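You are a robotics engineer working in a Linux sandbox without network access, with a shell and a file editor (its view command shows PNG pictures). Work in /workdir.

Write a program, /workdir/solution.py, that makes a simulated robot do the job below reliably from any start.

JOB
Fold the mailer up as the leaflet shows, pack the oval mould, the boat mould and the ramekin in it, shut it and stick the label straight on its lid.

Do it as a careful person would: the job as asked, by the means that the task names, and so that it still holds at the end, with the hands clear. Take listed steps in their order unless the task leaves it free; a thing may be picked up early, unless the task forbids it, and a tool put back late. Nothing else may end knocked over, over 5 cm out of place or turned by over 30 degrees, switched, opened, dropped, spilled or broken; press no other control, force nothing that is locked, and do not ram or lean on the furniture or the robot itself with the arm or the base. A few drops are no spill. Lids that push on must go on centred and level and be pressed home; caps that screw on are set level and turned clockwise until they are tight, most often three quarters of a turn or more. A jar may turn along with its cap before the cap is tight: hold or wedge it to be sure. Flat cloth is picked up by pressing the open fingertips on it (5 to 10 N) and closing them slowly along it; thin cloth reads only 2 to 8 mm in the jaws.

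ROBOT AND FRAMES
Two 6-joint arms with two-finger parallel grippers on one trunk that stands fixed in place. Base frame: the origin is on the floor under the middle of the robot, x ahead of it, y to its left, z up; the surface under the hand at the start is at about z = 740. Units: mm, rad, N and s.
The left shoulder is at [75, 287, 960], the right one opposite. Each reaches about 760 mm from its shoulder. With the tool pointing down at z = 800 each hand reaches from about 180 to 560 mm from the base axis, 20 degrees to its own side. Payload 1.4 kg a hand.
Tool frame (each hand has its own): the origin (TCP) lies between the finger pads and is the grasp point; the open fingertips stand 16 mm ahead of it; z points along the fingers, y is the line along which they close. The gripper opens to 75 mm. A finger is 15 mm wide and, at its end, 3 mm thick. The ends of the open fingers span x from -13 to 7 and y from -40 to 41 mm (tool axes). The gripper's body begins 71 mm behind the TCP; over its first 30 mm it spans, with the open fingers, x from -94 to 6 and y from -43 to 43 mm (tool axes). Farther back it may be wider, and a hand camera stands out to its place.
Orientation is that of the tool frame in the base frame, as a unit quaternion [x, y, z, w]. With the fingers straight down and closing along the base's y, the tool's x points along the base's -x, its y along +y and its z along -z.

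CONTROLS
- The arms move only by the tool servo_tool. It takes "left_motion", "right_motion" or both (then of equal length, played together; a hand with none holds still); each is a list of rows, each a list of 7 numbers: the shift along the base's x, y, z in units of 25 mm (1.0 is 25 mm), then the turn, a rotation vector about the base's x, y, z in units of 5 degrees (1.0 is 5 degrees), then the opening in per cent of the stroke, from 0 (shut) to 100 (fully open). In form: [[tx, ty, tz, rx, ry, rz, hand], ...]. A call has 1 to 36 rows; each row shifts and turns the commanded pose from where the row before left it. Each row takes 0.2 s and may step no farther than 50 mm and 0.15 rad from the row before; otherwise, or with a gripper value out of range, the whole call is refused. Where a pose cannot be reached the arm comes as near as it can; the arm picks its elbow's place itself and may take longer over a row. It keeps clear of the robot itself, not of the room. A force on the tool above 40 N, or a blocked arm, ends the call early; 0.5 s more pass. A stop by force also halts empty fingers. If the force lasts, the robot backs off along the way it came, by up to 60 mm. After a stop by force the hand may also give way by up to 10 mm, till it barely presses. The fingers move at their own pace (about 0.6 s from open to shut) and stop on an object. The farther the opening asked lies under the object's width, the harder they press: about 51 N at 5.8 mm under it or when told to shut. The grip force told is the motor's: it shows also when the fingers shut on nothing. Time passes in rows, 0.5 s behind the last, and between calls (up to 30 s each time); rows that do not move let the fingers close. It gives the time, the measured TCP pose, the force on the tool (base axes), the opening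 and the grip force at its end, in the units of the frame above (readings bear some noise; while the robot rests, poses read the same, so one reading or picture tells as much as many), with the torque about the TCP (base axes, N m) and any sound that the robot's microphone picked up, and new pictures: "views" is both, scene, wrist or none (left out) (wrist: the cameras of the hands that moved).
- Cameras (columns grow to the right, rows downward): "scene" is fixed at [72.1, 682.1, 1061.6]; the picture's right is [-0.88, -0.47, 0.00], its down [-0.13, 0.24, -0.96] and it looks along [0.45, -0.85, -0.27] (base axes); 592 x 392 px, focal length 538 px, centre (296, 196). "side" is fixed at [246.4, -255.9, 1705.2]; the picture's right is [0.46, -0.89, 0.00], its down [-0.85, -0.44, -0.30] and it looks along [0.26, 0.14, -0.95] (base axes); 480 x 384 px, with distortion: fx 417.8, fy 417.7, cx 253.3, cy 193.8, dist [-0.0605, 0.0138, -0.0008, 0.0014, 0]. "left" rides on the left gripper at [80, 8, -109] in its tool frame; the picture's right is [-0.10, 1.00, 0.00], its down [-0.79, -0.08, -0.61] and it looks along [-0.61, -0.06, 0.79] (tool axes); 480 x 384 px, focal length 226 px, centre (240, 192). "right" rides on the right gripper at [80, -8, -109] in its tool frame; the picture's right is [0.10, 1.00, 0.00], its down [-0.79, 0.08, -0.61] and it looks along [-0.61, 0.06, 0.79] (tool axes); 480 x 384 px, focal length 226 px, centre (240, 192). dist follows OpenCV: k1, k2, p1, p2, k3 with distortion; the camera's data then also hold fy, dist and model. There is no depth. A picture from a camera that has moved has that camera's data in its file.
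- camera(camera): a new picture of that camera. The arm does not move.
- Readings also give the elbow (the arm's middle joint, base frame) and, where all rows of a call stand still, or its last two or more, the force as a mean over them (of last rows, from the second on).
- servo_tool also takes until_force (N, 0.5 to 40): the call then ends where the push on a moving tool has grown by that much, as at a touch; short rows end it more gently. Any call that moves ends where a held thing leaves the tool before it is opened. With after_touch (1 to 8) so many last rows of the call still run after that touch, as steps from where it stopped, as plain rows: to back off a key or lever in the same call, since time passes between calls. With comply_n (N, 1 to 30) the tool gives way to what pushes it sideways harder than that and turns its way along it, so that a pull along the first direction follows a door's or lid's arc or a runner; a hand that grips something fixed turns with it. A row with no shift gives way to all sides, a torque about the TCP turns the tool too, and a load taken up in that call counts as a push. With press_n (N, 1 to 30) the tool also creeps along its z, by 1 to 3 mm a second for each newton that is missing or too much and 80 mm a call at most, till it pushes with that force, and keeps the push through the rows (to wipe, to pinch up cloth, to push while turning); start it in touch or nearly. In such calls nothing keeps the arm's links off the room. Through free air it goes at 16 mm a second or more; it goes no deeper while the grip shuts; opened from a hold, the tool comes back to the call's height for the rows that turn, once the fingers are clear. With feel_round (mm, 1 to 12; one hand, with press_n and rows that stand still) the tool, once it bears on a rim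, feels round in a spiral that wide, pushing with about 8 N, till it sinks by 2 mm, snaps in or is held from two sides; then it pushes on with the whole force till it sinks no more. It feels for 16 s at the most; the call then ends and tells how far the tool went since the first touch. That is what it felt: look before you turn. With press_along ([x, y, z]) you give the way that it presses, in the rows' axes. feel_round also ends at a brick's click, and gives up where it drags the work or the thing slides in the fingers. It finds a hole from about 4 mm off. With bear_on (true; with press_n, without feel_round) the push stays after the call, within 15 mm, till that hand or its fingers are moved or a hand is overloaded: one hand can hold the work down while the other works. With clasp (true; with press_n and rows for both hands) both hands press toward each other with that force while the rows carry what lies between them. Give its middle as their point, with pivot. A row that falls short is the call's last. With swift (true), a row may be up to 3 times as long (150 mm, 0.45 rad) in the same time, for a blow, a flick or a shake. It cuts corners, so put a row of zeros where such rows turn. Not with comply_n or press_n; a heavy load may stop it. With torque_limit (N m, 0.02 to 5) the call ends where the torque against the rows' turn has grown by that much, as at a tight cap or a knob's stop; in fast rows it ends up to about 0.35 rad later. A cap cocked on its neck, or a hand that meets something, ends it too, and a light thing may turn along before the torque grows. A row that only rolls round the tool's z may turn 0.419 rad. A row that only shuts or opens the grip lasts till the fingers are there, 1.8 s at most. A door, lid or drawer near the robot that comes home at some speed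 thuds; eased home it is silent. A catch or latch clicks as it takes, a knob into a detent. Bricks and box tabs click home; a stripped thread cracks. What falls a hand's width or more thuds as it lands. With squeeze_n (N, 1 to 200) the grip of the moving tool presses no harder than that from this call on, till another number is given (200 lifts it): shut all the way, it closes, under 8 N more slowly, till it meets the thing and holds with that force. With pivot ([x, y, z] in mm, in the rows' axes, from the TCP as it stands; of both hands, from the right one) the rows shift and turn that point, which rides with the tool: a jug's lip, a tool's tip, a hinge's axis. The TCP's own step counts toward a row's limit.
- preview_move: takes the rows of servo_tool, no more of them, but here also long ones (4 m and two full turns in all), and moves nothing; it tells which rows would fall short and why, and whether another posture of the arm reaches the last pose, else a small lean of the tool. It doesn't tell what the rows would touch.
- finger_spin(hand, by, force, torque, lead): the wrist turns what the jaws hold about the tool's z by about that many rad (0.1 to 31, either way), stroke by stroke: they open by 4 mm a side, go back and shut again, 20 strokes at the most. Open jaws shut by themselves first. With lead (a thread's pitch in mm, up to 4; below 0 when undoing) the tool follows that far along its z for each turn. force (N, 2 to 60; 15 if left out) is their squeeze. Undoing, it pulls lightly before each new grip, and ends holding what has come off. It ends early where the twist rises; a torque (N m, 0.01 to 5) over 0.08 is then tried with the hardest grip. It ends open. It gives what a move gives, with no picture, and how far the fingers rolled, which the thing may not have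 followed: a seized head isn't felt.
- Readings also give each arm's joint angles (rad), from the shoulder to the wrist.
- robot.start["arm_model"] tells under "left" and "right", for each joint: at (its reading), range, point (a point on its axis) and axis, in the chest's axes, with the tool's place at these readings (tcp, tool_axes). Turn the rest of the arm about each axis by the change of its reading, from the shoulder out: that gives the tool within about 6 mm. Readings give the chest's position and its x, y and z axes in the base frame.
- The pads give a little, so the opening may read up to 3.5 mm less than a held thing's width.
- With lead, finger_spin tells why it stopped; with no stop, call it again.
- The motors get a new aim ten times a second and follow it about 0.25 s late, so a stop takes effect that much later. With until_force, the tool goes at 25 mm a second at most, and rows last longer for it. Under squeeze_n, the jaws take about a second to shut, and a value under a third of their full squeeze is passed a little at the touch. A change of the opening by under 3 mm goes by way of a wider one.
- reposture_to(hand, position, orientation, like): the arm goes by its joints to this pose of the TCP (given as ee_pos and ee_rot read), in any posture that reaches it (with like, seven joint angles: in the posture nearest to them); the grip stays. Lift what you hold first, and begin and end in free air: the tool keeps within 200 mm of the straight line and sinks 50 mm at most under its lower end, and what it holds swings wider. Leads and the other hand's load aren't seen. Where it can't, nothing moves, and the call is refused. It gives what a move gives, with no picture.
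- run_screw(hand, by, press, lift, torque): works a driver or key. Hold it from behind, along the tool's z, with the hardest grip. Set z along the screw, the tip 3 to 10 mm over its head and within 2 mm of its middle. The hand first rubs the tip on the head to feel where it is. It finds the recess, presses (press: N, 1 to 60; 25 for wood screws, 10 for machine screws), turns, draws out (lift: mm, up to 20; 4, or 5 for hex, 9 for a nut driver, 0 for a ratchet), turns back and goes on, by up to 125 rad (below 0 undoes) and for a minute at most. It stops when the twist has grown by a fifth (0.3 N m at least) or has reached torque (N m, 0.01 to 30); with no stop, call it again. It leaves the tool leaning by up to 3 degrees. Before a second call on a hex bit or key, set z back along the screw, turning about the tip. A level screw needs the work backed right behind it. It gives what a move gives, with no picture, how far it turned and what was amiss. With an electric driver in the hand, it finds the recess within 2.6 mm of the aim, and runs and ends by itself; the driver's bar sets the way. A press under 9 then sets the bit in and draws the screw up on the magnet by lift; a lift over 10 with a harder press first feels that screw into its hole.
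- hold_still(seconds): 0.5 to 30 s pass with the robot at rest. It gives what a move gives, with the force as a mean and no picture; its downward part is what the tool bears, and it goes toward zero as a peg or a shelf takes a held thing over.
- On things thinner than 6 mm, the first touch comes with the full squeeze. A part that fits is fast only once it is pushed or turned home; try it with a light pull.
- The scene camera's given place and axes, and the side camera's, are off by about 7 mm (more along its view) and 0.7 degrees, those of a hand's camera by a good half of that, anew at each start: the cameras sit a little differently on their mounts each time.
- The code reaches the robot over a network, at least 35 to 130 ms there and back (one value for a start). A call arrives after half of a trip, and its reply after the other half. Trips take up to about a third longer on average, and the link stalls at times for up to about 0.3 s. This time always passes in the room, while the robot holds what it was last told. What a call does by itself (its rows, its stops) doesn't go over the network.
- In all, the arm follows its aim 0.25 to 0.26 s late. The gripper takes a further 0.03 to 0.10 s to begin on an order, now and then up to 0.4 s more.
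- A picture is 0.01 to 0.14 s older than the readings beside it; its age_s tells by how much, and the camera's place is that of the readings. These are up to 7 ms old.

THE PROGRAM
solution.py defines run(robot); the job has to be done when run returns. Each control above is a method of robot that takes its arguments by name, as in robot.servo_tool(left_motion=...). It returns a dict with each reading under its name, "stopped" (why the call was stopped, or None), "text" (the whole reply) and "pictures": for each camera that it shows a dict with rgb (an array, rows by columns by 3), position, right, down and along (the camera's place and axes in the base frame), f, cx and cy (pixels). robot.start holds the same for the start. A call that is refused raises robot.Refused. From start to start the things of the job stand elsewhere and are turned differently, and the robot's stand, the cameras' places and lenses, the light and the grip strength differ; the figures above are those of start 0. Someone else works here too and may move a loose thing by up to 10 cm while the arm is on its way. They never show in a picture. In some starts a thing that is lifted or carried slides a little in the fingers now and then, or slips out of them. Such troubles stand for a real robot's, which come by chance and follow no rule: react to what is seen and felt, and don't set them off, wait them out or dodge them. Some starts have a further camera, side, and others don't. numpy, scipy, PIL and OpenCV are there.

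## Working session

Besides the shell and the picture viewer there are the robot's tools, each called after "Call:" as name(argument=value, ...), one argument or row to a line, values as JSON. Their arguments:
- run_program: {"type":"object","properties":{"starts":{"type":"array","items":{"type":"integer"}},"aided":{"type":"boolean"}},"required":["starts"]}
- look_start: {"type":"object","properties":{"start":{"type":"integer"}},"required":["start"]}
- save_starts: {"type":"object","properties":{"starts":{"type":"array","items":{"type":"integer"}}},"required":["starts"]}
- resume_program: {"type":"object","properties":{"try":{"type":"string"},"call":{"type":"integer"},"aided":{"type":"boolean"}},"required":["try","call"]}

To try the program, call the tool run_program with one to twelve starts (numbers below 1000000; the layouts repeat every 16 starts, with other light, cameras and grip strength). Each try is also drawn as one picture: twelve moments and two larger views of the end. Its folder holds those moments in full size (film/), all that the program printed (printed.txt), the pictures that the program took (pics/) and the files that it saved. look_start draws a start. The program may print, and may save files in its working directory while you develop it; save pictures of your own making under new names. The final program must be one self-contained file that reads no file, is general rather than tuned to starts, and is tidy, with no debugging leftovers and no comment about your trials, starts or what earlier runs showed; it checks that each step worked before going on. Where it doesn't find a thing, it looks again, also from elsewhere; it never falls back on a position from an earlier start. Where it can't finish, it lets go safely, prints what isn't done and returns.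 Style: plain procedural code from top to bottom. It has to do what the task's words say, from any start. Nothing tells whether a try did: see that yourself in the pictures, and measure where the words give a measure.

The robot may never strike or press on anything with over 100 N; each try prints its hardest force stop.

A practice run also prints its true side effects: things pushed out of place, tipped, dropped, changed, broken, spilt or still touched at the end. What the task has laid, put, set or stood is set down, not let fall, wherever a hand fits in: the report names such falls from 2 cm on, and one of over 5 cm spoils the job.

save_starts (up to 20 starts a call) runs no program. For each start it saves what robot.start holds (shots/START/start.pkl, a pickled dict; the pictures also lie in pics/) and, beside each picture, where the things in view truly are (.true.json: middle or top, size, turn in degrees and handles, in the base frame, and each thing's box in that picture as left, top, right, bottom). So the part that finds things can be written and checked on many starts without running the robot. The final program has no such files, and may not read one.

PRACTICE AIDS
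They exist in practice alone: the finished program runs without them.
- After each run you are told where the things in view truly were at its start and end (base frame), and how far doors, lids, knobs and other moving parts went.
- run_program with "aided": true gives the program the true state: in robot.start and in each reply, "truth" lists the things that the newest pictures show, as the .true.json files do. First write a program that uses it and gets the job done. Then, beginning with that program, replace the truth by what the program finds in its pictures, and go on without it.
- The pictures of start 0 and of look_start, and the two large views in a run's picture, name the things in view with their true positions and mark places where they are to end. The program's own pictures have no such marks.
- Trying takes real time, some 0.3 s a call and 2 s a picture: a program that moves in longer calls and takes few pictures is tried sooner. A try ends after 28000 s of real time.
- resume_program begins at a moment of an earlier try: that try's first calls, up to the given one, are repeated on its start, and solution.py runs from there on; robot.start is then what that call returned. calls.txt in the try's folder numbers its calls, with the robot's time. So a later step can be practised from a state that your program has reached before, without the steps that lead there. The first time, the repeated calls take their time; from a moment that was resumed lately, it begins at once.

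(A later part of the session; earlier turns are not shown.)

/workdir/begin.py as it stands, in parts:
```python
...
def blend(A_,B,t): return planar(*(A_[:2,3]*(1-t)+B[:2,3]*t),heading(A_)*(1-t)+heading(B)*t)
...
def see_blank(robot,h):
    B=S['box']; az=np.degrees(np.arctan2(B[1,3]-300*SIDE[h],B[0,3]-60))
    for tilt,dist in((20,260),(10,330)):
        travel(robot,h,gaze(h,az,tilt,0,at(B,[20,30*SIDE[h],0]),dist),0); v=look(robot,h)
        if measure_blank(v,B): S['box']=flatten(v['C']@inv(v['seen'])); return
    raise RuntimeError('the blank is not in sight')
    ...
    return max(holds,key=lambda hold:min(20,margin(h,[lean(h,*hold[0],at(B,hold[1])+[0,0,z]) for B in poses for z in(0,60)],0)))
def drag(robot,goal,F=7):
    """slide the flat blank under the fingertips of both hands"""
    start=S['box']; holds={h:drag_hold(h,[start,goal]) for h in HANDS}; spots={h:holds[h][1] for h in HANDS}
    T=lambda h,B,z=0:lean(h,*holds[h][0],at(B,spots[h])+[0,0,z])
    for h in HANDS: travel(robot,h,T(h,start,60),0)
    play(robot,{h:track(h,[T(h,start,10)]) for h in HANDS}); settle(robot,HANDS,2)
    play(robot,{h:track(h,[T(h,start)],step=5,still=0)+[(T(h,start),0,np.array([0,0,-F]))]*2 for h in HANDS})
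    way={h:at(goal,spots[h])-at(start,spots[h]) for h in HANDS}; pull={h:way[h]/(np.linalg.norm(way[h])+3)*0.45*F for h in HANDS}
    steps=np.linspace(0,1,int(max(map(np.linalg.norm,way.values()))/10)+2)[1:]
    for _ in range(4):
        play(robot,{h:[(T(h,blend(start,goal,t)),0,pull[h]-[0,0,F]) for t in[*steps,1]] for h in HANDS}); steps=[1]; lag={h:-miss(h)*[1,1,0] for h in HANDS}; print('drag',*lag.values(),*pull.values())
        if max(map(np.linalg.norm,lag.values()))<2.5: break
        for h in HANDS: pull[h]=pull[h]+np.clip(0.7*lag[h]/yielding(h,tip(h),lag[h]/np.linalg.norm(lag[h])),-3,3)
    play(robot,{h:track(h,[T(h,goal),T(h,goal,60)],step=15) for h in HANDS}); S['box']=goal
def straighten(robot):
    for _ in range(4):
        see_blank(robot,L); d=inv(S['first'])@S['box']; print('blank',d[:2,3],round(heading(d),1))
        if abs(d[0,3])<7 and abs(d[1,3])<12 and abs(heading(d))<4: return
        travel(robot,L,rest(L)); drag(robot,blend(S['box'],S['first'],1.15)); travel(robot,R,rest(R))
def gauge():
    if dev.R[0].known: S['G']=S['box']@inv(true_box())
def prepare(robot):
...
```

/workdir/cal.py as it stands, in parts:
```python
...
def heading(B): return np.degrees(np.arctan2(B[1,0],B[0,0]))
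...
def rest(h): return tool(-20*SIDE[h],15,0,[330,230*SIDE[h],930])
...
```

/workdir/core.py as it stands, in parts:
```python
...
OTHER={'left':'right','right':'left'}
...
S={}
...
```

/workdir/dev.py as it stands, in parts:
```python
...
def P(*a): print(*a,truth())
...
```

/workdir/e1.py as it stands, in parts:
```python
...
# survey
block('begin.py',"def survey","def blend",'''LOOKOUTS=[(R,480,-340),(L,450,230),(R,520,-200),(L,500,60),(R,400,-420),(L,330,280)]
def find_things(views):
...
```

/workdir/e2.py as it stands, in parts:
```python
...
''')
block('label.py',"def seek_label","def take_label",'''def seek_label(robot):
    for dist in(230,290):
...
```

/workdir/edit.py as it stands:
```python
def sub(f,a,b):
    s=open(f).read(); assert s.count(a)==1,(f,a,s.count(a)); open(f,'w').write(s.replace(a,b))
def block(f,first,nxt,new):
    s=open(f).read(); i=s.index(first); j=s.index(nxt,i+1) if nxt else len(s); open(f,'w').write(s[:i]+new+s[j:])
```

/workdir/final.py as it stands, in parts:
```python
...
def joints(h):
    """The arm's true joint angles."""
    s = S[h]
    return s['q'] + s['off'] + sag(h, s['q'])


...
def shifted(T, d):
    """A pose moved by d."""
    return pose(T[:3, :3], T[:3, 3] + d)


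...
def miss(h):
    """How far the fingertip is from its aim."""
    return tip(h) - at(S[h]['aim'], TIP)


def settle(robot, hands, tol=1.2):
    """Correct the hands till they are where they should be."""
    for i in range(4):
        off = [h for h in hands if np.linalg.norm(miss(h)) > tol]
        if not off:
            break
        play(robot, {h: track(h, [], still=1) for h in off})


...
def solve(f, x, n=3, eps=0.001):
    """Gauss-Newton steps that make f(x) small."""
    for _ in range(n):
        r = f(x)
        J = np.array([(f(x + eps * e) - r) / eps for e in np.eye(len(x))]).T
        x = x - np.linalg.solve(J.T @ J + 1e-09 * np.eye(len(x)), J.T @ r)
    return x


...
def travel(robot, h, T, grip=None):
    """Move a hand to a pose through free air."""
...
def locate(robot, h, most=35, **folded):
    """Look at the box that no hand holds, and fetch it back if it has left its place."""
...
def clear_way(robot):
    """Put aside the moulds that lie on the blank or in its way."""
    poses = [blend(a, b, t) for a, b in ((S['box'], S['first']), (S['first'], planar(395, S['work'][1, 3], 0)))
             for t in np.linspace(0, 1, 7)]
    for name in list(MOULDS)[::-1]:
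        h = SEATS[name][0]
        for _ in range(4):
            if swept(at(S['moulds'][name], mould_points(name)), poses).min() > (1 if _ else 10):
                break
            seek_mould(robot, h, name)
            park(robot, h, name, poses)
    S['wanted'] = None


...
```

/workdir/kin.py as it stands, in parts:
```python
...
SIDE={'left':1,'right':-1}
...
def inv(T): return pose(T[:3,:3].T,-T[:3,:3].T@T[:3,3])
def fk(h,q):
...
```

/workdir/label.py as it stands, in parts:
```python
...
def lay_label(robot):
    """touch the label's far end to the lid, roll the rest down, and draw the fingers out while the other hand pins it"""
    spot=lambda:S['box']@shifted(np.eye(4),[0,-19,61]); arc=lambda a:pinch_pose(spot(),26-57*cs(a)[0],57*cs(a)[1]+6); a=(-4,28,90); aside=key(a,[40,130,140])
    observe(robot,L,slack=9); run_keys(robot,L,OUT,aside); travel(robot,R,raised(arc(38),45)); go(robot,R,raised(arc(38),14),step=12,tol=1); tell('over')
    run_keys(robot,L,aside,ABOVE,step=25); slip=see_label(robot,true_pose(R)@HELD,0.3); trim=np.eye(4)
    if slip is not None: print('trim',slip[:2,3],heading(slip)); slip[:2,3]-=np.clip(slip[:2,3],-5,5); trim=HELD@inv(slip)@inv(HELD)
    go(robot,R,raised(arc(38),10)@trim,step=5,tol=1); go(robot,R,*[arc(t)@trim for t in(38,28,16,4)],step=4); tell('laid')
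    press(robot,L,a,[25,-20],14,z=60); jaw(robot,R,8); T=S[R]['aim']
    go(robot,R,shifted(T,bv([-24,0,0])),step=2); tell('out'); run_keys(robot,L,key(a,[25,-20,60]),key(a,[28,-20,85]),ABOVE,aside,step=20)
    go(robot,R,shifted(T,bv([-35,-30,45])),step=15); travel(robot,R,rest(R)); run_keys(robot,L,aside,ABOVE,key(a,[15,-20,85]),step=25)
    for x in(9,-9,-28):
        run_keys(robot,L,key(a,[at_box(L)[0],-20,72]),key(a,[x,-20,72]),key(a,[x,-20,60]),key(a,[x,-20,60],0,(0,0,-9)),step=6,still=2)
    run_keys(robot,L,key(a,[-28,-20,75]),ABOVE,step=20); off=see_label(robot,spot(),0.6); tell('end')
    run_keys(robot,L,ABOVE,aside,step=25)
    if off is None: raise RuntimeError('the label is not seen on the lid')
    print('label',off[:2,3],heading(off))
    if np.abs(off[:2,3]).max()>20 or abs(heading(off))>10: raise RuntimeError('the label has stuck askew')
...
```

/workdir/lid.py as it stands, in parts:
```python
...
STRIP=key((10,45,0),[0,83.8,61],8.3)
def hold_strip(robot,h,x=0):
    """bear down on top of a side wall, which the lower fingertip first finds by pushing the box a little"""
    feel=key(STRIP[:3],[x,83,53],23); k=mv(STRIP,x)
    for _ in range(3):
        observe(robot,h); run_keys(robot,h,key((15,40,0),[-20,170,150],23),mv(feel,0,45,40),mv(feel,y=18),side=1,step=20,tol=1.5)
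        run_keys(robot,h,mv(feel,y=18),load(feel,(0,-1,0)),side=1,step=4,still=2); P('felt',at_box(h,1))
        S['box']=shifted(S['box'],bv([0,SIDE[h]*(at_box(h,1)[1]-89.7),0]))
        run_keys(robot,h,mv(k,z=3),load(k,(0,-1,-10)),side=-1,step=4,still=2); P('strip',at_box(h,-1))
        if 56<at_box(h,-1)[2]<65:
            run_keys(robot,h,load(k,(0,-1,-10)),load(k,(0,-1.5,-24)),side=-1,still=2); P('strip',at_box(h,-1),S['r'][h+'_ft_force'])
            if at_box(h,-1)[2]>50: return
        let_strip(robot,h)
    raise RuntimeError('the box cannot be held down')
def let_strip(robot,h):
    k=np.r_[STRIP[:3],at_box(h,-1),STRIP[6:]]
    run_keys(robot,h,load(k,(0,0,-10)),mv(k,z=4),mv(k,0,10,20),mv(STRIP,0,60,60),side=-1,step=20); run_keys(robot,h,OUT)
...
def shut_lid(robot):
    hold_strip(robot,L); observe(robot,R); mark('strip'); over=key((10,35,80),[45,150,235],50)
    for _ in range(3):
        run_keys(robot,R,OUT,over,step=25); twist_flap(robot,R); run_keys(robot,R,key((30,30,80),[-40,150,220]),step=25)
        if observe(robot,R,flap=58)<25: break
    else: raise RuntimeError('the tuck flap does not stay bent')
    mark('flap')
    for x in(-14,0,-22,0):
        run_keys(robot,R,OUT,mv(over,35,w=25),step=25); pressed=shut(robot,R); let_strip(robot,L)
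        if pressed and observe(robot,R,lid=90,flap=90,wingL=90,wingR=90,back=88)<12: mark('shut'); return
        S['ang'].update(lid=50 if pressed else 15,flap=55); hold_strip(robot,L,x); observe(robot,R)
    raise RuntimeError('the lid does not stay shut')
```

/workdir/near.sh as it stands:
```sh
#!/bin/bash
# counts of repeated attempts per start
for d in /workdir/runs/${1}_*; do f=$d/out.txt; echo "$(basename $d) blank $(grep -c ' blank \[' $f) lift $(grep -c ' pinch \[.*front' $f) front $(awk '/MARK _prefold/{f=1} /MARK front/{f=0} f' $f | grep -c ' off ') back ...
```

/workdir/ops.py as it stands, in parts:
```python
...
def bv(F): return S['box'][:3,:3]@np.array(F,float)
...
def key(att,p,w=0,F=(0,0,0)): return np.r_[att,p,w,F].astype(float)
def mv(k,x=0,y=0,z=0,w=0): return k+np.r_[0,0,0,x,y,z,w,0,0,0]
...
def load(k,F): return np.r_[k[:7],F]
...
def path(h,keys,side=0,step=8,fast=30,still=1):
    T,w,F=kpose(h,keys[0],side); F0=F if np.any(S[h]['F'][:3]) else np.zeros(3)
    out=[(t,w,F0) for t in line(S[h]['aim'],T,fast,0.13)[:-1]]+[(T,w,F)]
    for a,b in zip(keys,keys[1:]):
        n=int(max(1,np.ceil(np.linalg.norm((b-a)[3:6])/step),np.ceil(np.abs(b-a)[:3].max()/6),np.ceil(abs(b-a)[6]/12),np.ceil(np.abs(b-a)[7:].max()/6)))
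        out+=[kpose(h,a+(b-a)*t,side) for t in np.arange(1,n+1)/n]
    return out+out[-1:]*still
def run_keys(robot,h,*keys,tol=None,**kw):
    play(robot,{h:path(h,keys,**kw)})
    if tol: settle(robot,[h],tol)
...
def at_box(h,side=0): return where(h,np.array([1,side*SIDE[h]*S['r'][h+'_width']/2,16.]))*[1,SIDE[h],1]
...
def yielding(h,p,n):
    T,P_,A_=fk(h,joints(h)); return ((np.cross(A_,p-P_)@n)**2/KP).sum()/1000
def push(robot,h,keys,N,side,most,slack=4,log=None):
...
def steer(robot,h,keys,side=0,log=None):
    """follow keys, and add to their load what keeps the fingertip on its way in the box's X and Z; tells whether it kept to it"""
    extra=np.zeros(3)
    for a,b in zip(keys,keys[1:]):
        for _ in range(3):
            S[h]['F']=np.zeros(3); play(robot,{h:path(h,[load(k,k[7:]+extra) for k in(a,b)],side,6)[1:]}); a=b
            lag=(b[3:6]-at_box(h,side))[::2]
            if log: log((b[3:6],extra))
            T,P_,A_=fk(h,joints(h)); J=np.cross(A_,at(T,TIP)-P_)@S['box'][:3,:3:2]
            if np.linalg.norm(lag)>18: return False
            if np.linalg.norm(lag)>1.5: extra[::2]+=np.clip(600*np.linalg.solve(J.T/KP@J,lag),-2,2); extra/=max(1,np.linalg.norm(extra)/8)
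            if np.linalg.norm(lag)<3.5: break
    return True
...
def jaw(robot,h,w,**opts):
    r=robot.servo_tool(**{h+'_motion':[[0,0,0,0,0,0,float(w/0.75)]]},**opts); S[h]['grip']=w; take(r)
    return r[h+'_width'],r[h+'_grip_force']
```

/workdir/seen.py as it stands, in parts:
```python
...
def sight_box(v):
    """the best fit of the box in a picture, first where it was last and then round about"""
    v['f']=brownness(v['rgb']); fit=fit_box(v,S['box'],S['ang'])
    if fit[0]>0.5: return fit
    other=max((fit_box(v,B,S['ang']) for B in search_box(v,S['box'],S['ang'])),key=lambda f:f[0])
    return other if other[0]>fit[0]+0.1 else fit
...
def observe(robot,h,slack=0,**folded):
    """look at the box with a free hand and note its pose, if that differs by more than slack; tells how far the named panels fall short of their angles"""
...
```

```bash
cd /workdir && cat build.py texts.py && for s in 44 45 46 47 48 49 50 51 52 53 54 55; do echo == $s; grep -E "felt|strip" runs/104_start$s/out.txt | head -8; done
```

```text
import ast,io,tokenize,heapq,textwrap,re,sys
from texts import HEAD,SECTIONS,DOCS,NOTES,RENAME
WIDTH=120
DEV={'P','print','mark','snap','audit','tell','keep','gauge','log'}
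def called(n): return isinstance(n,ast.Expr) and isinstance(n.value,ast.Call) and isinstance(n.value.func,ast.Name) and n.value.func.id
class Strip(ast.NodeTransformer):
    def visit_Expr(s,n): return None if called(n) in DEV else s.generic_visit(n)
    def visit_Import(s,n): return None
    visit_ImportFrom=visit_Import
    def visit_Assign(s,n):
        t=n.targets[0]
        if isinstance(t,ast.Name) and t.id=='log': return None
        s.generic_visit(n)
        if isinstance(t,ast.Name) and isinstance(n.value,ast.Lambda):
            return ast.FunctionDef(t.id,n.value.args,[ast.Return(n.value.body)],[],None,None,[],lineno=0)
        return n
    def visit_Call(s,n):
        n.keywords=[k for k in n.keywords if k.arg!='log']
        if isinstance(n.func,ast.Name) and n.func.id=='report': n.func.id='print'
        return s.generic_visit(n)
    def visit_If(s,n):
        s.generic_visit(n)
        if not n.body: assert not n.orelse,ast.dump(n); return None
        return n
    def visit_For(s,n):
        s.generic_visit(n); return n if n.body else None
    def visit_FunctionDef(s,n):
        if n.name in DEV|{'report'}: return None
        if n.args.args and n.args.args[-1].arg=='log': n.args.args.pop(); n.args.defaults.pop()
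        return s.generic_visit(n)
def defined(n): return [n.name] if isinstance(n,ast.FunctionDef) else [x.id for t in n.targets for x in ast.walk(t) if isinstance(x,ast.Name)]
def local(n):
    return {x.id for x in ast.walk(n) if isinstance(x,ast.Name) and isinstance(x.ctx,ast.Store)}|{x.arg for x in ast.walk(n) if isinstance(x,ast.arg)}|{x.name for x in ast.walk(n) if isinstance(x,ast.FunctionDef) and x is not n} if isinstance(n,ast.FunctionDef) else set()
def used(n): return {x.id for x in ast.walk(n) if isinstance(x,ast.Name) and isinstance(x.ctx,ast.Load)}-local(n)
class Un(ast._Unparser):
    def bare(s,n):
        if isinstance(n,ast.Tuple) and len(n.elts)>1: s.items_view(s.traverse,n.elts)
        else: s.traverse(n)
    def visit_Return(s,n):
        s.fill('return')
        if n.value: s.write(' '); s.bare(n.value)
    def visit_Assign(s,n):
        s.fill()
        for t in n.targets: s.bare(t); s.write(' = ')
        s.bare(n.value)
    def visit_Call(s,n):
        if len(n.args)==1 and not n.keywords and isinstance(n.args[0],ast.GeneratorExp): s.set_precedence(ast._Precedence.ATOM,n.func); s.traverse(n.func); s.traverse(n.args[0])
        else: super().visit_Call(n)
    def visit_BoolOp(s,n):
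        op=s.boolops[n.op.__class__.__name__]; prec=s.boolop_precedence[op]
        def one(v): s.set_precedence(ast._Precedence.NOT,v); s.traverse(v)
        with s.require_parens(prec,n): s.interleave(lambda:s.write(f' {op} '),one,n.values)
def pieces(text):
    """(text, cost of a break before it) with the spaces kept"""
    toks=[t for t in tokenize.generate_tokens(io.StringIO(text).readline) if t.string.strip()]; out=[]; fs=0
    for k,t in enumerate(toks):
        gap=k and t.start[1]>toks[k-1].end[1]; prev=toks[k-1].string if k else ''; cost=None
        if gap and not fs:
            cost=0 if prev==',' else {'for':-3,'if':1,'else':1,'and':1,'or':0,'+':4,'-':5,'&':3,'|':3,'*':9,'/':9,'@':9,'<':8,'>':8,'in':14}.get(t.string)
            if t.string in'+-*' and not(toks[k+1].start[1]>t.end[1]) and prev!=',': cost=None
            if prev==',' and k>1 and any(x.string in('for','lambda') for x in toks[max(0,k-4):k]): cost=40
        fs+=(t.type==tokenize.FSTRING_START)-(t.type==tokenize.FSTRING_END)
        out.append((text[toks[k-1].end[1] if k else 0:t.end[1]],cost,t.string if t.type==tokenize.OP and not fs else ''))
    return out
def search(text,ind):
    ps=pieces(text); heap=[(0,0,ind,(),' '*ind)]; seen=set()
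    while heap:
        c,k,col,stack,out=heapq.heappop(heap)
        if k==len(ps): return c,out
        if (k,col,stack) in seen: continue
        seen.add((k,col,stack)); s,cost,op=ps[k]; ways=[(c,col+len(s),out+s)]
        if cost is not None and stack: s=s.lstrip(); ways.append((c+100+cost+12*len(stack)+(WIDTH-col)/20+stack[-1]/10,stack[-1]+len(s),out+'\n'+' '*stack[-1]+s))
        for c2,col2,out2 in ways:
            if col2<=WIDTH: heapq.heappush(heap,(c2,k+1,col2,stack+(col2,) if op and op in'([{' else stack[:-1] if op and op in')]}' else stack,out2))
    return 1e9,None
def wrap(line):
    if len(line)<=WIDTH: return line
    text=line.lstrip(); ind=len(line)-len(text); tries=[search(text,ind)]
    m=re.match(r'(return |if |elif |[^=(]+ [-+|&]?= )(.*?)(:?)$',text)
    if m: c,o=search(f'{m[1]}({m[2]}){m[3]}',ind); tries.append((c+8,o))
    c,o=min(tries,key=lambda t:t[0])
    if o is None: print('LONG',line); return line
    return o
def doc(text,ind):
    text=text[0].upper()+text[1:]+('' if text.endswith('.') else '.')
    if len(text)+ind+6<=WIDTH: return [' '*ind+'"""'+text+'"""']
    return textwrap.wrap('"""'+text,WIDTH-3,initial_indent=' '*ind,subsequent_indent=' '*ind)+[' '*ind+'"""']
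mods={}
for m in SECTIONS:
    src=''.join(l for l in open(m+'.py') if not l.rstrip().endswith('#dev'))
    mods[m]=Strip().visit(ast.parse(src)).body
top={name:n for b in mods.values() for n in b for name in defined(n)}; need={'run'}; todo=['run']
while todo:
    for name in used(top[todo.pop()])-need:
        if name in top: need.add(name); todo.append(name)
        elif name not in dir(__builtins__)+['np','cv2','Rot','map_coordinates','suppress']: print('UNDEFINED',name)
out=[HEAD.rstrip()]
for m,body in mods.items():
    out+=['','','# '+'-'*(WIDTH-2),*['# '+l for l in textwrap.wrap(SECTIONS[m],WIDTH-2)],'# '+'-'*(WIDTH-2)]; last=None
    for n in body:
        names=defined(n)
        if not need&set(names): print('dropped',names,end=' '); continue
        loc=local(n); isf=isinstance(n,ast.FunctionDef); allnames={x.id for x in ast.walk(n) if isinstance(x,ast.Name)}|loc
        loads={x.id for x in ast.walk(n) if isinstance(x,ast.Name) and isinstance(x.ctx,ast.Load)}
        if isf and loc-loads-{'_'}: print('\nunused in',n.name,loc-loads-{'_'})
        def new(x):
            y=(x[:-1] if x in('A_','P_') else x) if x in loc else RENAME.get(x,x)
            assert y==x or y not in loc and (y not in allnames or y in RENAME),(names,x,y)
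            return y
        for x in ast.walk(n):
            if isinstance(x,ast.Name): x.id=new(x.id)
            elif isinstance(x,ast.arg): x.arg=new(x.arg)
        text=None
        if isf:
            text=ast.get_docstring(n)
            if text: n.body.pop(0)
            text=DOCS.get(n.name,text); n.name=RENAME.get(n.name,n.name)
            if not text: print('\nno doc',names,end=' ')
        raw=[l for l in Un().visit(ast.fix_missing_locations(n)).split('\n')]; lines=[]; depth=[]
        for l in raw:
            ind=len(l)-len(l.lstrip())
            if l and depth and ind<=depth[-1]: depth.pop(); lines+=[''] if lines[-1] else []
            if l.lstrip().startswith('def ') and ind: depth.append(ind)
            lines.append(wrap(l))
        if text: lines[1:1]=doc(text,4)
        if not isf and names[0] in NOTES:
            note=NOTES[names[0]]
            if len(lines)==1 and '\n' not in lines[0] and len(lines[0])+len(note)+4<=WIDTH: lines[0]+='  # '+note
            else: lines=['# '+l for l in textwrap.wrap(note,WIDTH-2)]+lines
        out+=['']*(1 if last is None and not isf else 2 if isf or last else 0)+lines; last=isf
src='\n'.join(out)+'\n'; compile(src,'final','exec'); open('final.py','w').write(src); print('\nlines',src.count('\n'))
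HEAD='''"""Fold a cardboard mailer, pack two moulds and a ramekin in it, shut it and label it.

The hand cameras first calibrate both arms against the flat blank; all else is found in their pictures as well.
Units are mm, N and degrees (joint angles: rad). Poses are 4 x 4 matrices. The box's frame has its origin in the
middle of the base, X from the front wall to the back wall, Y to the left and Z up.
"""
from contextlib import suppress

import cv2
import numpy as np
from scipy.ndimage import map_coordinates
from scipy.spatial.transform import Rotation as Rot
'''
SECTIONS=dict(
 kin="Poses and the arms' kinematics",
 core="Moving the soft arms: a track is a list of (pose, opening, load), and the commands run ahead of it by what friction and load take",
 vis="The mailer's shape, and how it looks to a hand camera",
 cal="Taking pictures, and calibrating the arms against the flat blank",
 find="Finding the table, the moulds and the label",
 room="Keeping the arms clear of what stands about",
 ops="Moves in the box's frame. A key is [back, out, spin, X, Y, Z, opening, FX, FY, FZ]: the wrist's lean, the fingertip's place, the opening and the push, with Y toward the hand's own side. A side of 1 or -1 means the tip of the outer or inner finger, 0 the middle between them",
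 seen="Watching the box",
 steps="Folding the walls, the ears and the sides",
 lid="Folding the lid's wings and flap, and shutting the lid",
 pack="Packing the moulds",
 begin="Getting ready: finding the things and straightening the blank",
 pre="The first bend of the front wall",
 label="The label",
 job="The job")
RENAME=dict(rotv='rotation',logr='rotation_vector',jac='jacobian',six='read_joints',readpose='read_pose',cs='cos_sin',mv='offset',bv='from_box',proj='project',kpose='key_pose',
 frontkey='front_key',lidkey='lid_key',backkey='back_key',earkey='ear_key',sidekey='side_key',overkey='over_key',tuckkey='tuck_key',wingkey='wing_key',twistkey='twist_key',rearkey='rear_key',roofkey='roof_key',
 rubkey='rub_key',liftkey='lift_key',heldkey='held_key',lidpt='lid_point',flappt='flap_point',L='LEFT',R='RIGHT',KP='STIFFNESS',BAND='FRICTION',PLAY='BACKLASH',LO='JOINT_MIN',HI='JOINT_MAX',Q0='JOINT_HOME',
 FOC='FOCUS',CEN='CENTRE',SAMP='OUTLINE',IDX='PANEL',POLY='SHAPES',NAMES='PANEL_NAMES',_half='side_panels',build='all_panels',samples='outline_points',fk='forward',ik='backward',take='take_reading',
 spot='panel_spot',spy='seek_mould',path='key_track',load='loaded',free='unloaded',tool='tool_pose',line='straight',best='best_ways')
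NOTES=dict(S='what is known of the arms and the scene',KP='N m per rad',BAND='how far each joint stays behind its command, backward and forward',FLEX='bend of the links per N m',
 LAG='rows by which the wrist joints trail the others',TIP="the shut fingers' end, in the tool frame",TABLE="the table's height",THICK="the card's thickness",
 PANELS='name: (parent, point on its crease, axis of the crease, outline on the flat blank, edges that are creases)',SAMP='panel, x, y, outward normal, lies on a crease',MASKS='each panel, 1 mm a pixel',
 FOC='of the hand cameras, in pixels',MOUNT="the cameras' nominal poses in the tool frames",FINGER="a finger's outline in the tool frame",MOULDS='half length, half width, height',CELL='of the map of the table',
 VIEW='looks at the box',OUT='stands by',HOLD='pins a side panel to the table',GRIP='pinches the front wall',LID='pinches the upright lid',TOP='pinches the upright lid above its wings',STRIP='bears on top of a side wall',
 SEATS='the hand that packs it, X and Y of its place in the box, and the slants at which it can be set down there',SLANTS='(lean back, which side of the rim, degrees along the rim)',PINCH='opening for a pinch on a rim',
 LOOKOUTS='a hand and the place on the table at which it looks',PIN='pins the back wall to the table',HELD="the pinched label's pose in the tool frame",ABOVE='looks at the lid')
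DOCS=dict(
 rotv='the matrix of a rotation vector',logr='the rotation vector of a matrix',pose='a pose from a rotation and a position',inv='the inverse of a pose',
 fk="the tool's pose, and a point on each joint's axis and its direction",jac="the tool's motion per joint",ik='the joint angles near q that come closest to a pose, and the error that is left',
 six='the readings of the six joints that move',readpose="the tool's pose as the motors read it",sag='how far the links bend under their weight',begin="set up both arms' state from the first reading",
 joints="the arm's true joint angles",true_pose="the tool's true pose",at='points given in the frame T',tip='where a point of the tool truly is',
 tool='a tool pose with its point pt at p, tilted from straight down toward the bearing az',shifted='a pose moved by d',raised='a pose moved up by z',turned='a turn about the vertical',
 line='poses that lead a point of the tool straight from one pose to another',commands='joint commands that make the arm follow a track in spite of friction and load, and which joints move',
 take='note the joints and the sounds of a reply',number_after='the number that follows a word in a reply',track='a track straight through some poses',miss='how far the fingertip is from its aim',
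 settle='correct the hands till they are where they should be',go='move one hand straight through some poses',
 _half='the panels that come in pairs, as on the left side',build="all the mailer's panels",frames="each panel's pose in the box's frame, for these angles of the creases",samples="points along all the panels' edges",
 proj='the pixels of points in the camera C',rays='the directions of pixels of the camera C',hand_hulls='convex pieces of the gripper at the opening w',draw_hulls='fill the images of convex pieces in a mask',
 edge_points='where the outline falls in a picture, which of its points show, and which of them against more card',find_edges='how far along n from each pixel u the steepest fall of f lies, and how steep it is',
 cardness='a picture in which card is bright and the table dark',solve='gauss-Newton steps that make f(x) small',nudge='a pose turned and shifted a little in its own frame',planar='a pose on the table',heading="a pose's turn about the vertical",
 arm_hulls="convex pieces of an arm's hand and forearm",view_of="a hand's picture with its camera's pose and a mask over the robot",look='take a picture with a hand once it has come to rest',
 chroma='red less green and green less blue, as shares of the brightness, and that brightness',fit_mount="a camera's pose on its hand, from the outline of the open fingers",blank_distance="a map of the signed distance from the flat blank's outline",
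 blank_gap='how far points lie outside the flat blank',on_plane='where the rays of pixels meet a level plane',rough_fit="how well the blank's outline can be laid on these pixels, and the camera's pose over the blank for that",
 match_edges='pair points of the outline with the edges near them in the picture',edge_gaps='how many pixels the paired points lie off their edges',fine_fit="the camera's exact pose over the blank, the edges that fit and their share",
 rest="a hand's pose out of the way",measure_blank="note the camera's pose over the blank in a view; tells whether the blank was found",flatten='a pose laid flat on the table',
 calibrate="look at the blank from many sides, and find from that where it lies and how the joints' readings and the cameras are off",
 mean_over='the mean of an image under a shape, at every place',tinted='add to a view how grey, green and light its pixels are',from_above='an image of a view, laid on the map at the height z',on_grid="a map's values at points",
 label_outline="points along the label's edges, and their normals",fit_label="match the label's outline to a picture, from the pose B on; None if less than the share least of it fits",
 box_gap='signed distance of points from a cuboid',arms_gap="the arm's distance from the other arm's balls, less a margin",margin='the least room that the arm has in these poses',between='joint angles in even steps',travel='move a hand to a pose through free air',
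 bv="a vector of the box's frame in the base frame",where="a point of the tool in the box's frame",key='a key from its parts',mv='a key with its place and opening changed',free='a key without its push',load='a key with the push F',
 kpose='the pose, opening and load of a key',path='a track from where the hand is through some keys',run_keys='move a hand through some keys',cs='cosine and sine of an angle',press='set the fingertips on a place and keep pressing there',
 at_box="where a fingertip is, in the terms of a key",yielding='how far a point of the hand gives way along n, in mm per N',ramp='a value that runs linearly between given ones',jaw='open or shut the fingers alone; gives their opening and force',
 brownness='a picture in which card is bright, and white and grey things are not',silhouette='the pixels that the box covers',
 frontkey='the fingertip behind the front wall that stands at the angle t, pushing with N',lidkey='the finger behind the tuck flap while back wall and lid stand at the angle t',backkey='the fingertip on the back wall or lid, r from the back crease, at the angle b',
 on_card='tells whether the fingers hold one layer of card',grip_front='pinch the front wall',ungrip='let go of the front wall',earkey='the fingertip behind a back (sg 1) or front (sg -1) ear that stands at the angle e',
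 grip_lid='pinch the lid and bear down on it, which keeps the back wall upright',ungrip_lid='let go of the lid',anchor='note the pose at which a hand holds the box',carry='slide the box that the hand holds to the pose B',
 sidekey='the fingertip under a side panel that stands at the angle a',overkey='the fingertip that tips the inner wall over the upright outer wall, by b',tuckkey='one finger takes the inner wall down by b from level, while the other backs the outer wall',
 beside='a key beside the box',roll_side='stand the outer wall up, roll the inner wall in and latch it',tuck='swing the inner wall down, then pinch it at openings about its thickness till its tab clicks into the slot',
 seat='press the top of a side wall down, so that its tab is home',fold_walls='stand the front and the back wall up',fold_ear='fold one ear in, pushing harder each time till it stays',
 fold_ears='fold the four ears in, while the other hand holds the wall or the lid',fold_side='fold one side wall, while the other hand holds the front wall',fold_sides='fold both side walls',
 wingkey='the fingertip behind a wing of the lid at the angle w; the other finger comes to back the lid',bend_wing='bend a wing flat against the lid, so that it springs back to square',grip_top='pinch the lid above its wings',ungrip_top='let go of the top of the lid',
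 flappt='a point rho along the tuck flap and off behind it, the lid being tipped by lam and the flap bent by f',twistkey='the fingers that pinch the tuck flap',twist_flap='pinch the tuck flap and bend it forward by turning the hand',
 rearkey='the finger behind the lid, which pushes with n on the lid and with N through the flap',roofkey='one finger on the lid and the other on the flap, which they bend to f between them',let_strip='lift the hand off the side wall',
 fold_wings="fold both of the lid's wings in",shut_lid='bend the tuck flap and shut the lid, while the left hand holds the box down',
 swept='how far points lie outside the blank in all these poses',best='the few best of some ways to take a mould',release='open the fingers and rise',seat_pose="a mould's pose as it is set down in the box",pack_one='find one mould and pack it, if need be after setting it down the right way round',pack_moulds='pack the three things',
 blend='a pose on the table between two others',see_blank='measure where the blank lies',straighten='bring the blank to its first place, with its front wall toward the robot',prepare='calibrate the arms, find the things and make room',
 heldkey='the fingers on the front wall while the base stands at the angle t',seek_label='look for the label on its feeder',stick_label='take the label and stick it on the lid',let_go='put a held mould back, and take the fingers off the box',withdraw='bring both hands to rest, clear of everything',run='do the job step by step, and stop safely where a step cannot be done')
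== 44
662 felt [ 3.8 81.3 55.1] lid=-2 @[390.0, -12.0, 741.0] -2 t0
663 strip [ 1.9 81.6 61.2]  @[390.0, -18.0, 741.0] -2 t0
664 strip [-2.  82.9 56.6] [1.0, -1.3, 23.2] Linner=88 Ltop=92 @[390.0, -18.0, 742.0] -2 t0
669 MARK strip
== 45
587 felt [ 0.1 82.3 53.2] lid=-3 @[393.0, 23.0, 741.0] -1 t0
588 strip [-0.9 81.  61. ]  @[393.0, 19.0, 741.0] -1 t0
589 strip [-3.9 81.7 56.8] [-0.1, -1.1, 24.4] Linner=85 Ltop=94 @[393.0, 19.0, 741.0] -1 t0
594 MARK strip
== 46
603 felt [-0.3 82.2 52.8] lid=-1 @[388.0, 54.0, 741.0] 0 t0
604 strip [ 0.1 80.3 61.2]  @[388.0, 48.0, 741.0] 0 t0
605 strip [-3.  80.7 57.5] [-0.6, -0.5, 25.7] Linner=85 Ltop=94 @[388.0, 48.0, 741.0] 0 t0
610 MARK strip
== 47
612 felt [-0.1 82.1 54.2]  @[400.0, 37.0, 741.0] -2 t0
613 strip [-1.5 80.8 59.5]  @[400.0, 31.0, 741.0] -2 t0
614 strip [-2.6 81.4 55.8] [1.0, -0.9, 21.9] Linner=85 Ltop=94 @[400.0, 31.0, 741.0] -2 t0
619 MARK strip
== 48
563 felt [ 0.7 80.5 54.7] lid=-2 @[390.0, -1.0, 741.0] -1 t0
564 strip [ 1.6 79.7 64. ]  @[390.0, -7.0, 741.0] 0 t0
565 strip [-3.2 80.  59.2] [0.9, -0.6, 24.3] Linner=85 Ltop=94 @[390.0, -7.0, 741.0] 0 t0
570 MARK strip
== 49
593 felt [-0.7 81.  53.7] back=90 @[399.0, 7.0, 741.0] 3 t0
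594 strip [-3.5 84.3 58.1]  @[399.0, 2.0, 741.0] 4 t0
595 strip [-10.7  85.2  53.4] [0.4, 1.0, 24.8]  @[399.0, 2.0, 742.0] 4 t0
600 MARK strip
657 felt [-8.3 79.7 57.3] Lwing=97 back=91 lid=50 @[430.0, -20.0, 741.0] 2 t0
658 strip [-14.8  84.3  59.4] Lwing=93 @[430.0, -20.0, 741.0] 2 t0
659 strip [-20.4  84.9  52. ] [0.1, 1.1, 25.5] Linner=85 Ltop=94 @[430.0, -20.0, 741.0] 2 t0
714 felt [ 3.1 79.6 58. ]  @[450.0, -26.0, 741.0] 13 t0
== 50
557 felt [ 2.9 82.6 55.5] lid=-3 @[400.0, -3.0, 741.0] -2 t0
558 strip [-0.2 81.8 60.2]  @[401.0, -8.0, 741.0] -2 t0
559 strip [-3.6 82.1 54.3] [-0.7, 0.0, 24.6] Linner=85 Ltop=95 @[401.0, -8.0, 741.0] -2 t0
564 MARK strip
== 51
604 felt [ 3.3 79.6 58. ]  @[399.0, -51.0, 741.0] -3 t0
605 strip [ 2.6 86.2 59.4]  @[399.0, -56.0, 741.0] -3 t0
606 strip [-2.9 86.9 53.5] [0.3, 0.4, 25.4]  @[399.0, -56.0, 742.0] -3 t0
612 MARK strip
== 52
583 felt [ 3.1 80.9 56.2] lid=-3 @[376.0, 9.0, 741.0] 1 t0
584 strip [-2.8 83.3 60. ]  @[376.0, 5.0, 741.0] 1 t0
585 strip [-8.2 83.7 56.1] [0.4, 0.3, 24.1]  @[376.0, 5.0, 741.0] 1 t0
590 MARK strip
645 felt [-9.5 80.3 57.7]  @[349.0, -16.0, 741.0] 3 t0
646 strip [-19.9  83.8  58.2]  @[349.0, -22.0, 741.0] 3 t0
647 strip [-28.7  85.1  52.9] [0.7, 0.8, 24.9]  @[349.0, -22.0, 742.0] 3 t0
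== 53
542 felt [-0.2 82.1 55.2] lid=-2 @[393.0, -33.0, 741.0] 0 t0
543 strip [-4.5 83.3 58.9]  @[393.0, -38.0, 741.0] 1 t0
544 strip [-8.5 84.1 54.7] [-1.8, -1.1, 24.4]  @[393.0, -38.0, 741.0] 1 t0
549 MARK strip
== 54
572 felt [ 2.5 79.3 57.9] lid=-3 @[391.0, -36.0, 741.0] 2 t0
573 strip [ 2.9 82.1 61.7]  @[392.0, -42.0, 741.0] 3 t0
574 strip [-2.3 83.4 54.5] [-1.1, -0.1, 24.5] Linner=85 Ltop=94 @[392.0, -42.0, 741.0] 3 t0
579 MARK strip
== 55
591 felt [-1.  81.3 54.1] lid=-3 @[379.0, 38.0, 741.0] 1 t0
592 strip [-3.5 81.1 60.7]  @[379.0, 32.0, 741.0] 1 t0
593 strip [-5.4 81.3 57.9] [0.4, -0.4, 24.7] Linner=85 Ltop=94 @[379.0, 32.0, 741.0] 1 t0
598 MARK strip
```

```bash
cd /workdir && mkdir -p old/c10 && cp *.py old/c10/ && ./near.sh 104 | cut -c1-200 && cat > e3.py <<'EE'
from edit import sub,block
block('lid.py','def hold_strip','def let_strip','''def hold_strip(robot,h,x=0):
    """bear down on top of a side wall, which the lower fingertip first finds by pushing the box a little"""
    feel=key(STRIP[:3],[x,85,50],23)
    for _ in range(3):
        locate(robot,h,60); run_keys(robot,h,key((15,40,0),[-20,170,150],23),mv(feel,0,45,40),mv(feel,y=18),side=1,step=20,tol=1.5)
        run_keys(robot,h,mv(feel,y=18),load(feel,(0,-1,0)),side=1,step=4,still=2); P('felt',at_box(h,1))
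        jaw(robot,h,STRIP[6]); S['box']=shifted(S['box'],bv([0,SIDE[h]*(at_box(h,1)[1]-89.7),0])); P('closed',at_box(h,-1),S['r'][h+'_width'])
        k=mv(STRIP,x); run_keys(robot,h,load(k,(0,-1,-4)),load(k,(0,-2,-10)),side=-1,step=4,still=2); P('strip',at_box(h,-1),S['r'][h+'_width'])
        if 55<at_box(h,-1)[2]<66 and S['r'][h+'_width']<11:
            run_keys(robot,h,load(k,(0,-2,-10)),load(k,(0,-2.5,-24)),side=-1,still=2); P('strip',at_box(h,-1),S['r'][h+'_ft_force'])
            if at_box(h,-1)[2]>50: return
        let_strip(robot,h)
    raise RuntimeError('the box cannot be held down')
''')
sub('ops.py',"""    for a,b in zip(keys,keys[1:]):
        for _ in range(3):
            S[h]['F']=np.zeros(3); play""","""    for a,b in zip(keys,keys[1:]):
        if np.linalg.norm(miss(OTHER[h]))>25: return False
        for _ in range(3):
            S[h]['F']=np.zeros(3); play""")
sub('ops.py','tells whether it kept to it"""','tells whether it kept to it and the other hand kept its hold"""')
sub('seen.py',"if fit[0]>0.5: return fit","if fit[0]>0.65: return fit")
sub('lid.py',"if pressed and observe(robot,R,lid=90,flap=90,wingL=90,wingR=90,back=88)<12:","if pressed and any(observe(robot,h,lid=90,flap=90,wingL=90,wingR=90,back=88)<12 for h in(R,L)):")
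sub('begin.py',"def drag(robot,goal,F=7):","def drag(robot,goal,F=10):")
block('begin.py','def straighten','def gauge','''def straighten(robot):
    see_blank(robot,L)
    for beyond in(1.15,1.3,1.6,2,2):
        d=inv(S['first'])@S['box']; print('blank',d[:2,3],round(heading(d),1))
        if abs(d[0,3])<7 and abs(d[1,3])<12 and abs(heading(d))<4: return
        travel(robot,L,rest(L)); drag(robot,blend(S['box'],S['first'],beyond)); travel(robot,R,rest(R)); see_blank(robot,L)
''')
sub('label.py',"[0,-19,61]","[0,-17.5,61]")
EE
python3 e3.py; cat kin.py | head -40; grep -n "def arm_hulls" -A8 cal.py; grep -h " blank \[\| drag " runs/104_start44/out.txt | cut -c1-160
```

```text
104_start44 blank 4 lift 1 front 2 back 1 grip 4 ear 4 raise 2 down 2 tries 4 pick 5 park 2 top 2 wing 2 felt 1 twist 1 lab 1 minobs 0.54
104_start45 blank 2 lift 1 front 1 back 1 grip 4 ear 4 raise 2 down 2 tries 3 pick 5 park 2 top 2 wing 2 felt 1 twist 1 lab 1 minobs 0.55
104_start46 blank 2 lift 1 front 1 back 1 grip 4 ear 4 raise 2 down 2 tries 4 pick 7 park 4 top 2 wing 2 felt 1 twist 1 lab 1 minobs 0.55
104_start47 blank 3 lift 1 front 1 back 1 grip 5 ear 4 raise 2 down 2 tries 3 pick 5 park 2 top 2 wing 2 felt 1 twist 1 lab 1 minobs 0.54
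104_start48 blank 2 lift 1 front 1 back 1 grip 4 ear 4 raise 2 down 2 tries 4 pick 5 park 2 top 2 wing 2 felt 1 twist 1 lab 1 minobs 0.55
104_start49 blank 2 lift 1 front 1 back 1 grip 4 ear 4 raise 2 down 2 tries 4 pick 5 park 2 top 2 wing 2 felt 5 twist 1 lab 0 minobs 0.53
104_start50 blank 2 lift 1 front 1 back 1 grip 4 ear 4 raise 2 down 2 tries 3 pick 4 park 1 top 2 wing 2 felt 1 twist 1 lab 1 minobs 0.53
104_start51 blank 3 lift 1 front 1 back 1 grip 4 ear 4 raise 2 down 2 tries 5 pick 5 park 2 top 2 wing 2 felt 1 twist 1 lab 1 minobs 0.47
104_start52 blank 2 lift 1 front 1 back 1 grip 4 ear 4 raise 2 down 2 tries 4 pick 5 park 2 top 2 wing 2 felt 2 twist 1 lab 1 minobs 0.53
104_start53 blank 2 lift 1 front 1 back 1 grip 5 ear 4 raise 2 down 2 tries 2 pick 4 park 1 top 2 wing 2 felt 1 twist 1 lab 1 minobs 0.54
104_start54 blank 2 lift 1 front 1 back 1 grip 4 ear 4 raise 2 down 2 tries 3 pick 6 park 3 top 2 wing 2 felt 1 twist 1 lab 1 minobs 0.57
104_start55 blank 2 lift 1 front 1 back 1 grip 4 ear 4 raise 2 down 2 tries 4 pick 5 park 2 top 2 wing 2 felt 1 twist 1 lab 1 minobs 0.56
import numpy as np
from scipy.spatial.transform import Rotation as Rot
SIDE={'left':1,'right':-1}
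LO=np.array([-2.583,-1.535,0.035,-1.535,0.035,-2.059]); HI=np.array([3.019,2.059,3.054,1.535,3.106,2.059])
Q0=np.array([0,0,np.pi/2,0,np.pi/2,0])
def rotv(v):
    a=np.sqrt(v[0]*v[0]+v[1]*v[1]+v[2]*v[2])
    if a<1e-12: return np.eye(3)
    x,y,z=v[0]/a,v[1]/a,v[2]/a; K=np.array([[0,-z,y],[z,0,-x],[-y,x,0]])
    return np.eye(3)+np.sin(a)*K+(1-np.cos(a))*K@K
def logr(R): return Rot.from_matrix(R).as_rotvec()
def pose(R,p):
    T=np.eye(4);T[:3,:3]=R;T[:3,3]=p;return T
def inv(T): return pose(T[:3,:3].T,-T[:3,:3].T@T[:3,3])
def fk(h,q):
    s=SIDE[h]
    P=np.array([[60,0,919.],[80,0,960],[80,0,1224],[325,0,1284],[399,0,1284],[434.3,0,1284]])+[0,300*s,0]
    A=np.array([[0,0,-s],[0,1,0],[0,1,0],[0,1,0],[0,0,s],[-s,0,0.]])
    R=np.eye(3);t=np.zeros(3);Pw=[];Aw=[]
    for j in range(6):
        Pw.append(R@P[j]+t);Aw.append(R@A[j])
        r=rotv(A[j]*(q[j]-Q0[j])); t=t+R@(P[j]-r@P[j]); R=R@r
    T=pose(R@np.array([[0,0,1],[0,1,0],[-1,0,0.]]),R@np.array([565.3,300*s,1240])+t)
    return T,np.array(Pw),np.array(Aw)
def jac(T,P,A): return np.vstack([np.cross(A,T[:3,3]-P).T,A.T])
def ik(h,Tg,q=None,n=60):
    q=np.array([0.5,0.5,1.2,1.0,1.57,0.]) if q is None else np.array(q,float)
    W=np.array([1,1,1,200,200,200.])
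    for i in range(n):
        T,P,A=fk(h,q); e=np.r_[Tg[:3,3]-T[:3,3],logr(Tg[:3,:3]@T[:3,:3].T)]*W
        if np.abs(e).max()<0.02: break
        J=jac(T,P,A)*W[:,None]
        d=np.linalg.solve(J.T@J+100*np.eye(6),J.T@e); d*=min(1,0.4/np.abs(d).max())
        q=np.clip(q+d,LO,HI)
    return q,np.linalg.norm(e)
def six(r,h): return np.delete(np.array(r[h+'_joint angles']),2)
def readpose(r,h): return pose(Rot.from_quat(r[h+'_ee_rot']).as_matrix(),r[h+'_ee_pos'])
def campose(c): return pose(np.column_stack([c['right'],c['down'],c['along']]),c['position'])
9:def arm_hulls(h):
10-    T,P,A=fk(h,joints(h)); cube=np.array([[a,b,c] for a in(-1,1) for b in(-1,1) for c in(-1,1)],float)
11-    out=[at(T,H) for H in hand_hulls(S['r'][h+'_width'])]+[at(T,np.r_[cube*16+[88,0,-118],cube*6+[-20,0,-118]])]
12-    return out+[np.r_[P[2]+cube*38,P[3]+cube*38],np.r_[P[3]+cube*35,P[4]+cube*35,P[4]*1.9-P[5]*0.9+cube*30]]
13-def view_of(h,pic):
14-    M=S[h].get('mount',MOUNT[h]); C=true_pose(h)@M
15-    own=np.zeros((384,480),np.uint8); draw_hulls(own,M,hand_hulls(S['r'][h+'_width']))
16-    mask=cv2.dilate(own,np.ones((9,9) if 'mount' in S[h] else (25,25))); mask[:4]=mask[-4:]=1; mask[:,:4]=mask[:,-4:]=1
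17-    other=np.zeros_like(own); draw_hulls(other,C,arm_hulls(OTHER[h])); mask|=cv2.dilate(other,np.ones((9,9)))
95 blank [61.  29.4] 31.7
104 drag [-3.4  2.1 -0. ] [-9.2  3.2 -0. ] [-0.  -2.7  0. ] [-2.9 -1.   0. ]
105 drag [-2.7  2.3 -0. ] [-4.5  3.6 -0. ] [-0.3 -2.5  0. ] [-3.7 -0.8  0. ]
106 drag [-3.1  2.5 -0. ] [-4.1  3.4 -0. ] [-0.5 -2.3  0. ] [-4.2 -0.4  0. ]
107 drag [-3.1  2.5 -0. ] [-4.1  3.4 -0. ] [-0.7 -2.1  0. ] [-4.7  0.   0. ]
112 blank [28.3 -2.3] 12.9
122 drag [-2.9  2.2 -0. ] [-0.8  1.1 -0. ] [-1.   1.9  0. ] [-3. -0.  0.]
123 drag [-1.8  1.7 -0. ] [-0.1  1.5 -0. ] [-1.2  2.   0. ] [-3.1  0.1  0. ]
128 blank [16.4 -1.6] 8.5
138 drag [-1.1  1.4 -0. ] [-7.7 -0.1 -0. ] [0.3 1.6 0. ] [-2.9  0.   0. ]
139 drag [-1.1  1.4 -0. ] [-4.5  0.1 -0. ] [0.3 1.7 0. ] [-3.5  0.   0. ]
140 drag [-0.7  1.2 -0. ] [-3.6  0.4 -0. ] [0.2 1.8 0. ] [-3.9  0.   0. ]
141 drag [-0.6  1.5 -0. ] [-3.2  0.6 -0. ] [0.1 1.9 0. ] [-4.2  0.1  0. ]
146 blank [11.9 -1.4] 6.4
153 drag [-0.7  0.8 -0. ] [-10.2   1.2  -0. ] [0.7 1.3 0. ] [-2.8  0.1  0. ]
154 drag [-1.   0.9 -0. ] [-8.3  0.6 -0. ] [0.6 1.4 0. ] [-3.7  0.2  0. ]
155 drag [-0.7  1.2 -0. ] [-8.3  0.6 -0. ] [0.5 1.4 0. ] [-4.3  0.2  0. ]
156 drag [-0.7  1.2 -0. ] [-6.3  1.1 -0. ] [0.5 1.6 0. ] [-5.   0.3  0. ]
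```

```bash
cd /workdir && python3 - <<'EE'
from edit import sub
sub('kin.py',"    for i in range(n):","    for _ in range(n):")
sub('core.py',"    for i in range(4):\n        off=","    for _ in range(4):\n        off=")
sub('cal.py',"T,P,A=fk(h,joints(h)); cube","T,P,_=fk(h,joints(h)); cube")
sub('ops.py',"    T,P_,A_=fk(h,joints(h)); return ((np.cross","    _,P_,A_=fk(h,joints(h)); return ((np.cross")
EE
python3 build.py && cp final.py solution.py && python3 -c "import solution" && sed -n '/^def hold_strip/,/^def let_strip/p' solution.py
```

```text
UNDEFINED trouble
UNDEFINED n
UNDEFINED n
UNDEFINED i
UNDEFINED poly
UNDEFINED x
UNDEFINED z
UNDEFINED y
UNDEFINED back
UNDEFINED along
UNDEFINED side
dropped ['campose'] dropped ['rob'] dropped ['A'] dropped ['true_box'] dropped ['angles'] dropped ['sync'] dropped ['trace'] dropped ['W'] dropped ['thing'] 
lines 2736
def hold_strip(robot, h, x=0):
    """Bear down on top of a side wall, which the lower fingertip first finds by pushing the box a little."""
    feel = key(STRIP[:3], [x, 85, 50], 23)
    for _ in range(3):
        locate(robot, h, 60)
        run_keys(robot, h, key((15, 40, 0), [-20, 170, 150], 23), offset(feel, 0, 45, 40), offset(feel, y=18), side=1,
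                 step=20, tol=1.5)
        run_keys(robot, h, offset(feel, y=18), loaded(feel, (0, -1, 0)), side=1, step=4, still=2)
        jaw(robot, h, STRIP[6])
        S['box'] = shifted(S['box'], from_box([0, SIDE[h] * (at_box(h, 1)[1] - 89.7), 0]))
        k = offset(STRIP, x)
        run_keys(robot, h, loaded(k, (0, -1, -4)), loaded(k, (0, -2, -10)), side=-1, step=4, still=2)
        if 55 < at_box(h, -1)[2] < 66 and S['r'][h + '_width'] < 11:
            run_keys(robot, h, loaded(k, (0, -2, -10)), loaded(k, (0, -2.5, -24)), side=-1, still=2)
            if at_box(h, -1)[2] > 50:
                return
        let_strip(robot, h)
    raise RuntimeError('the box cannot be held down')


def let_strip(robot, h):
```

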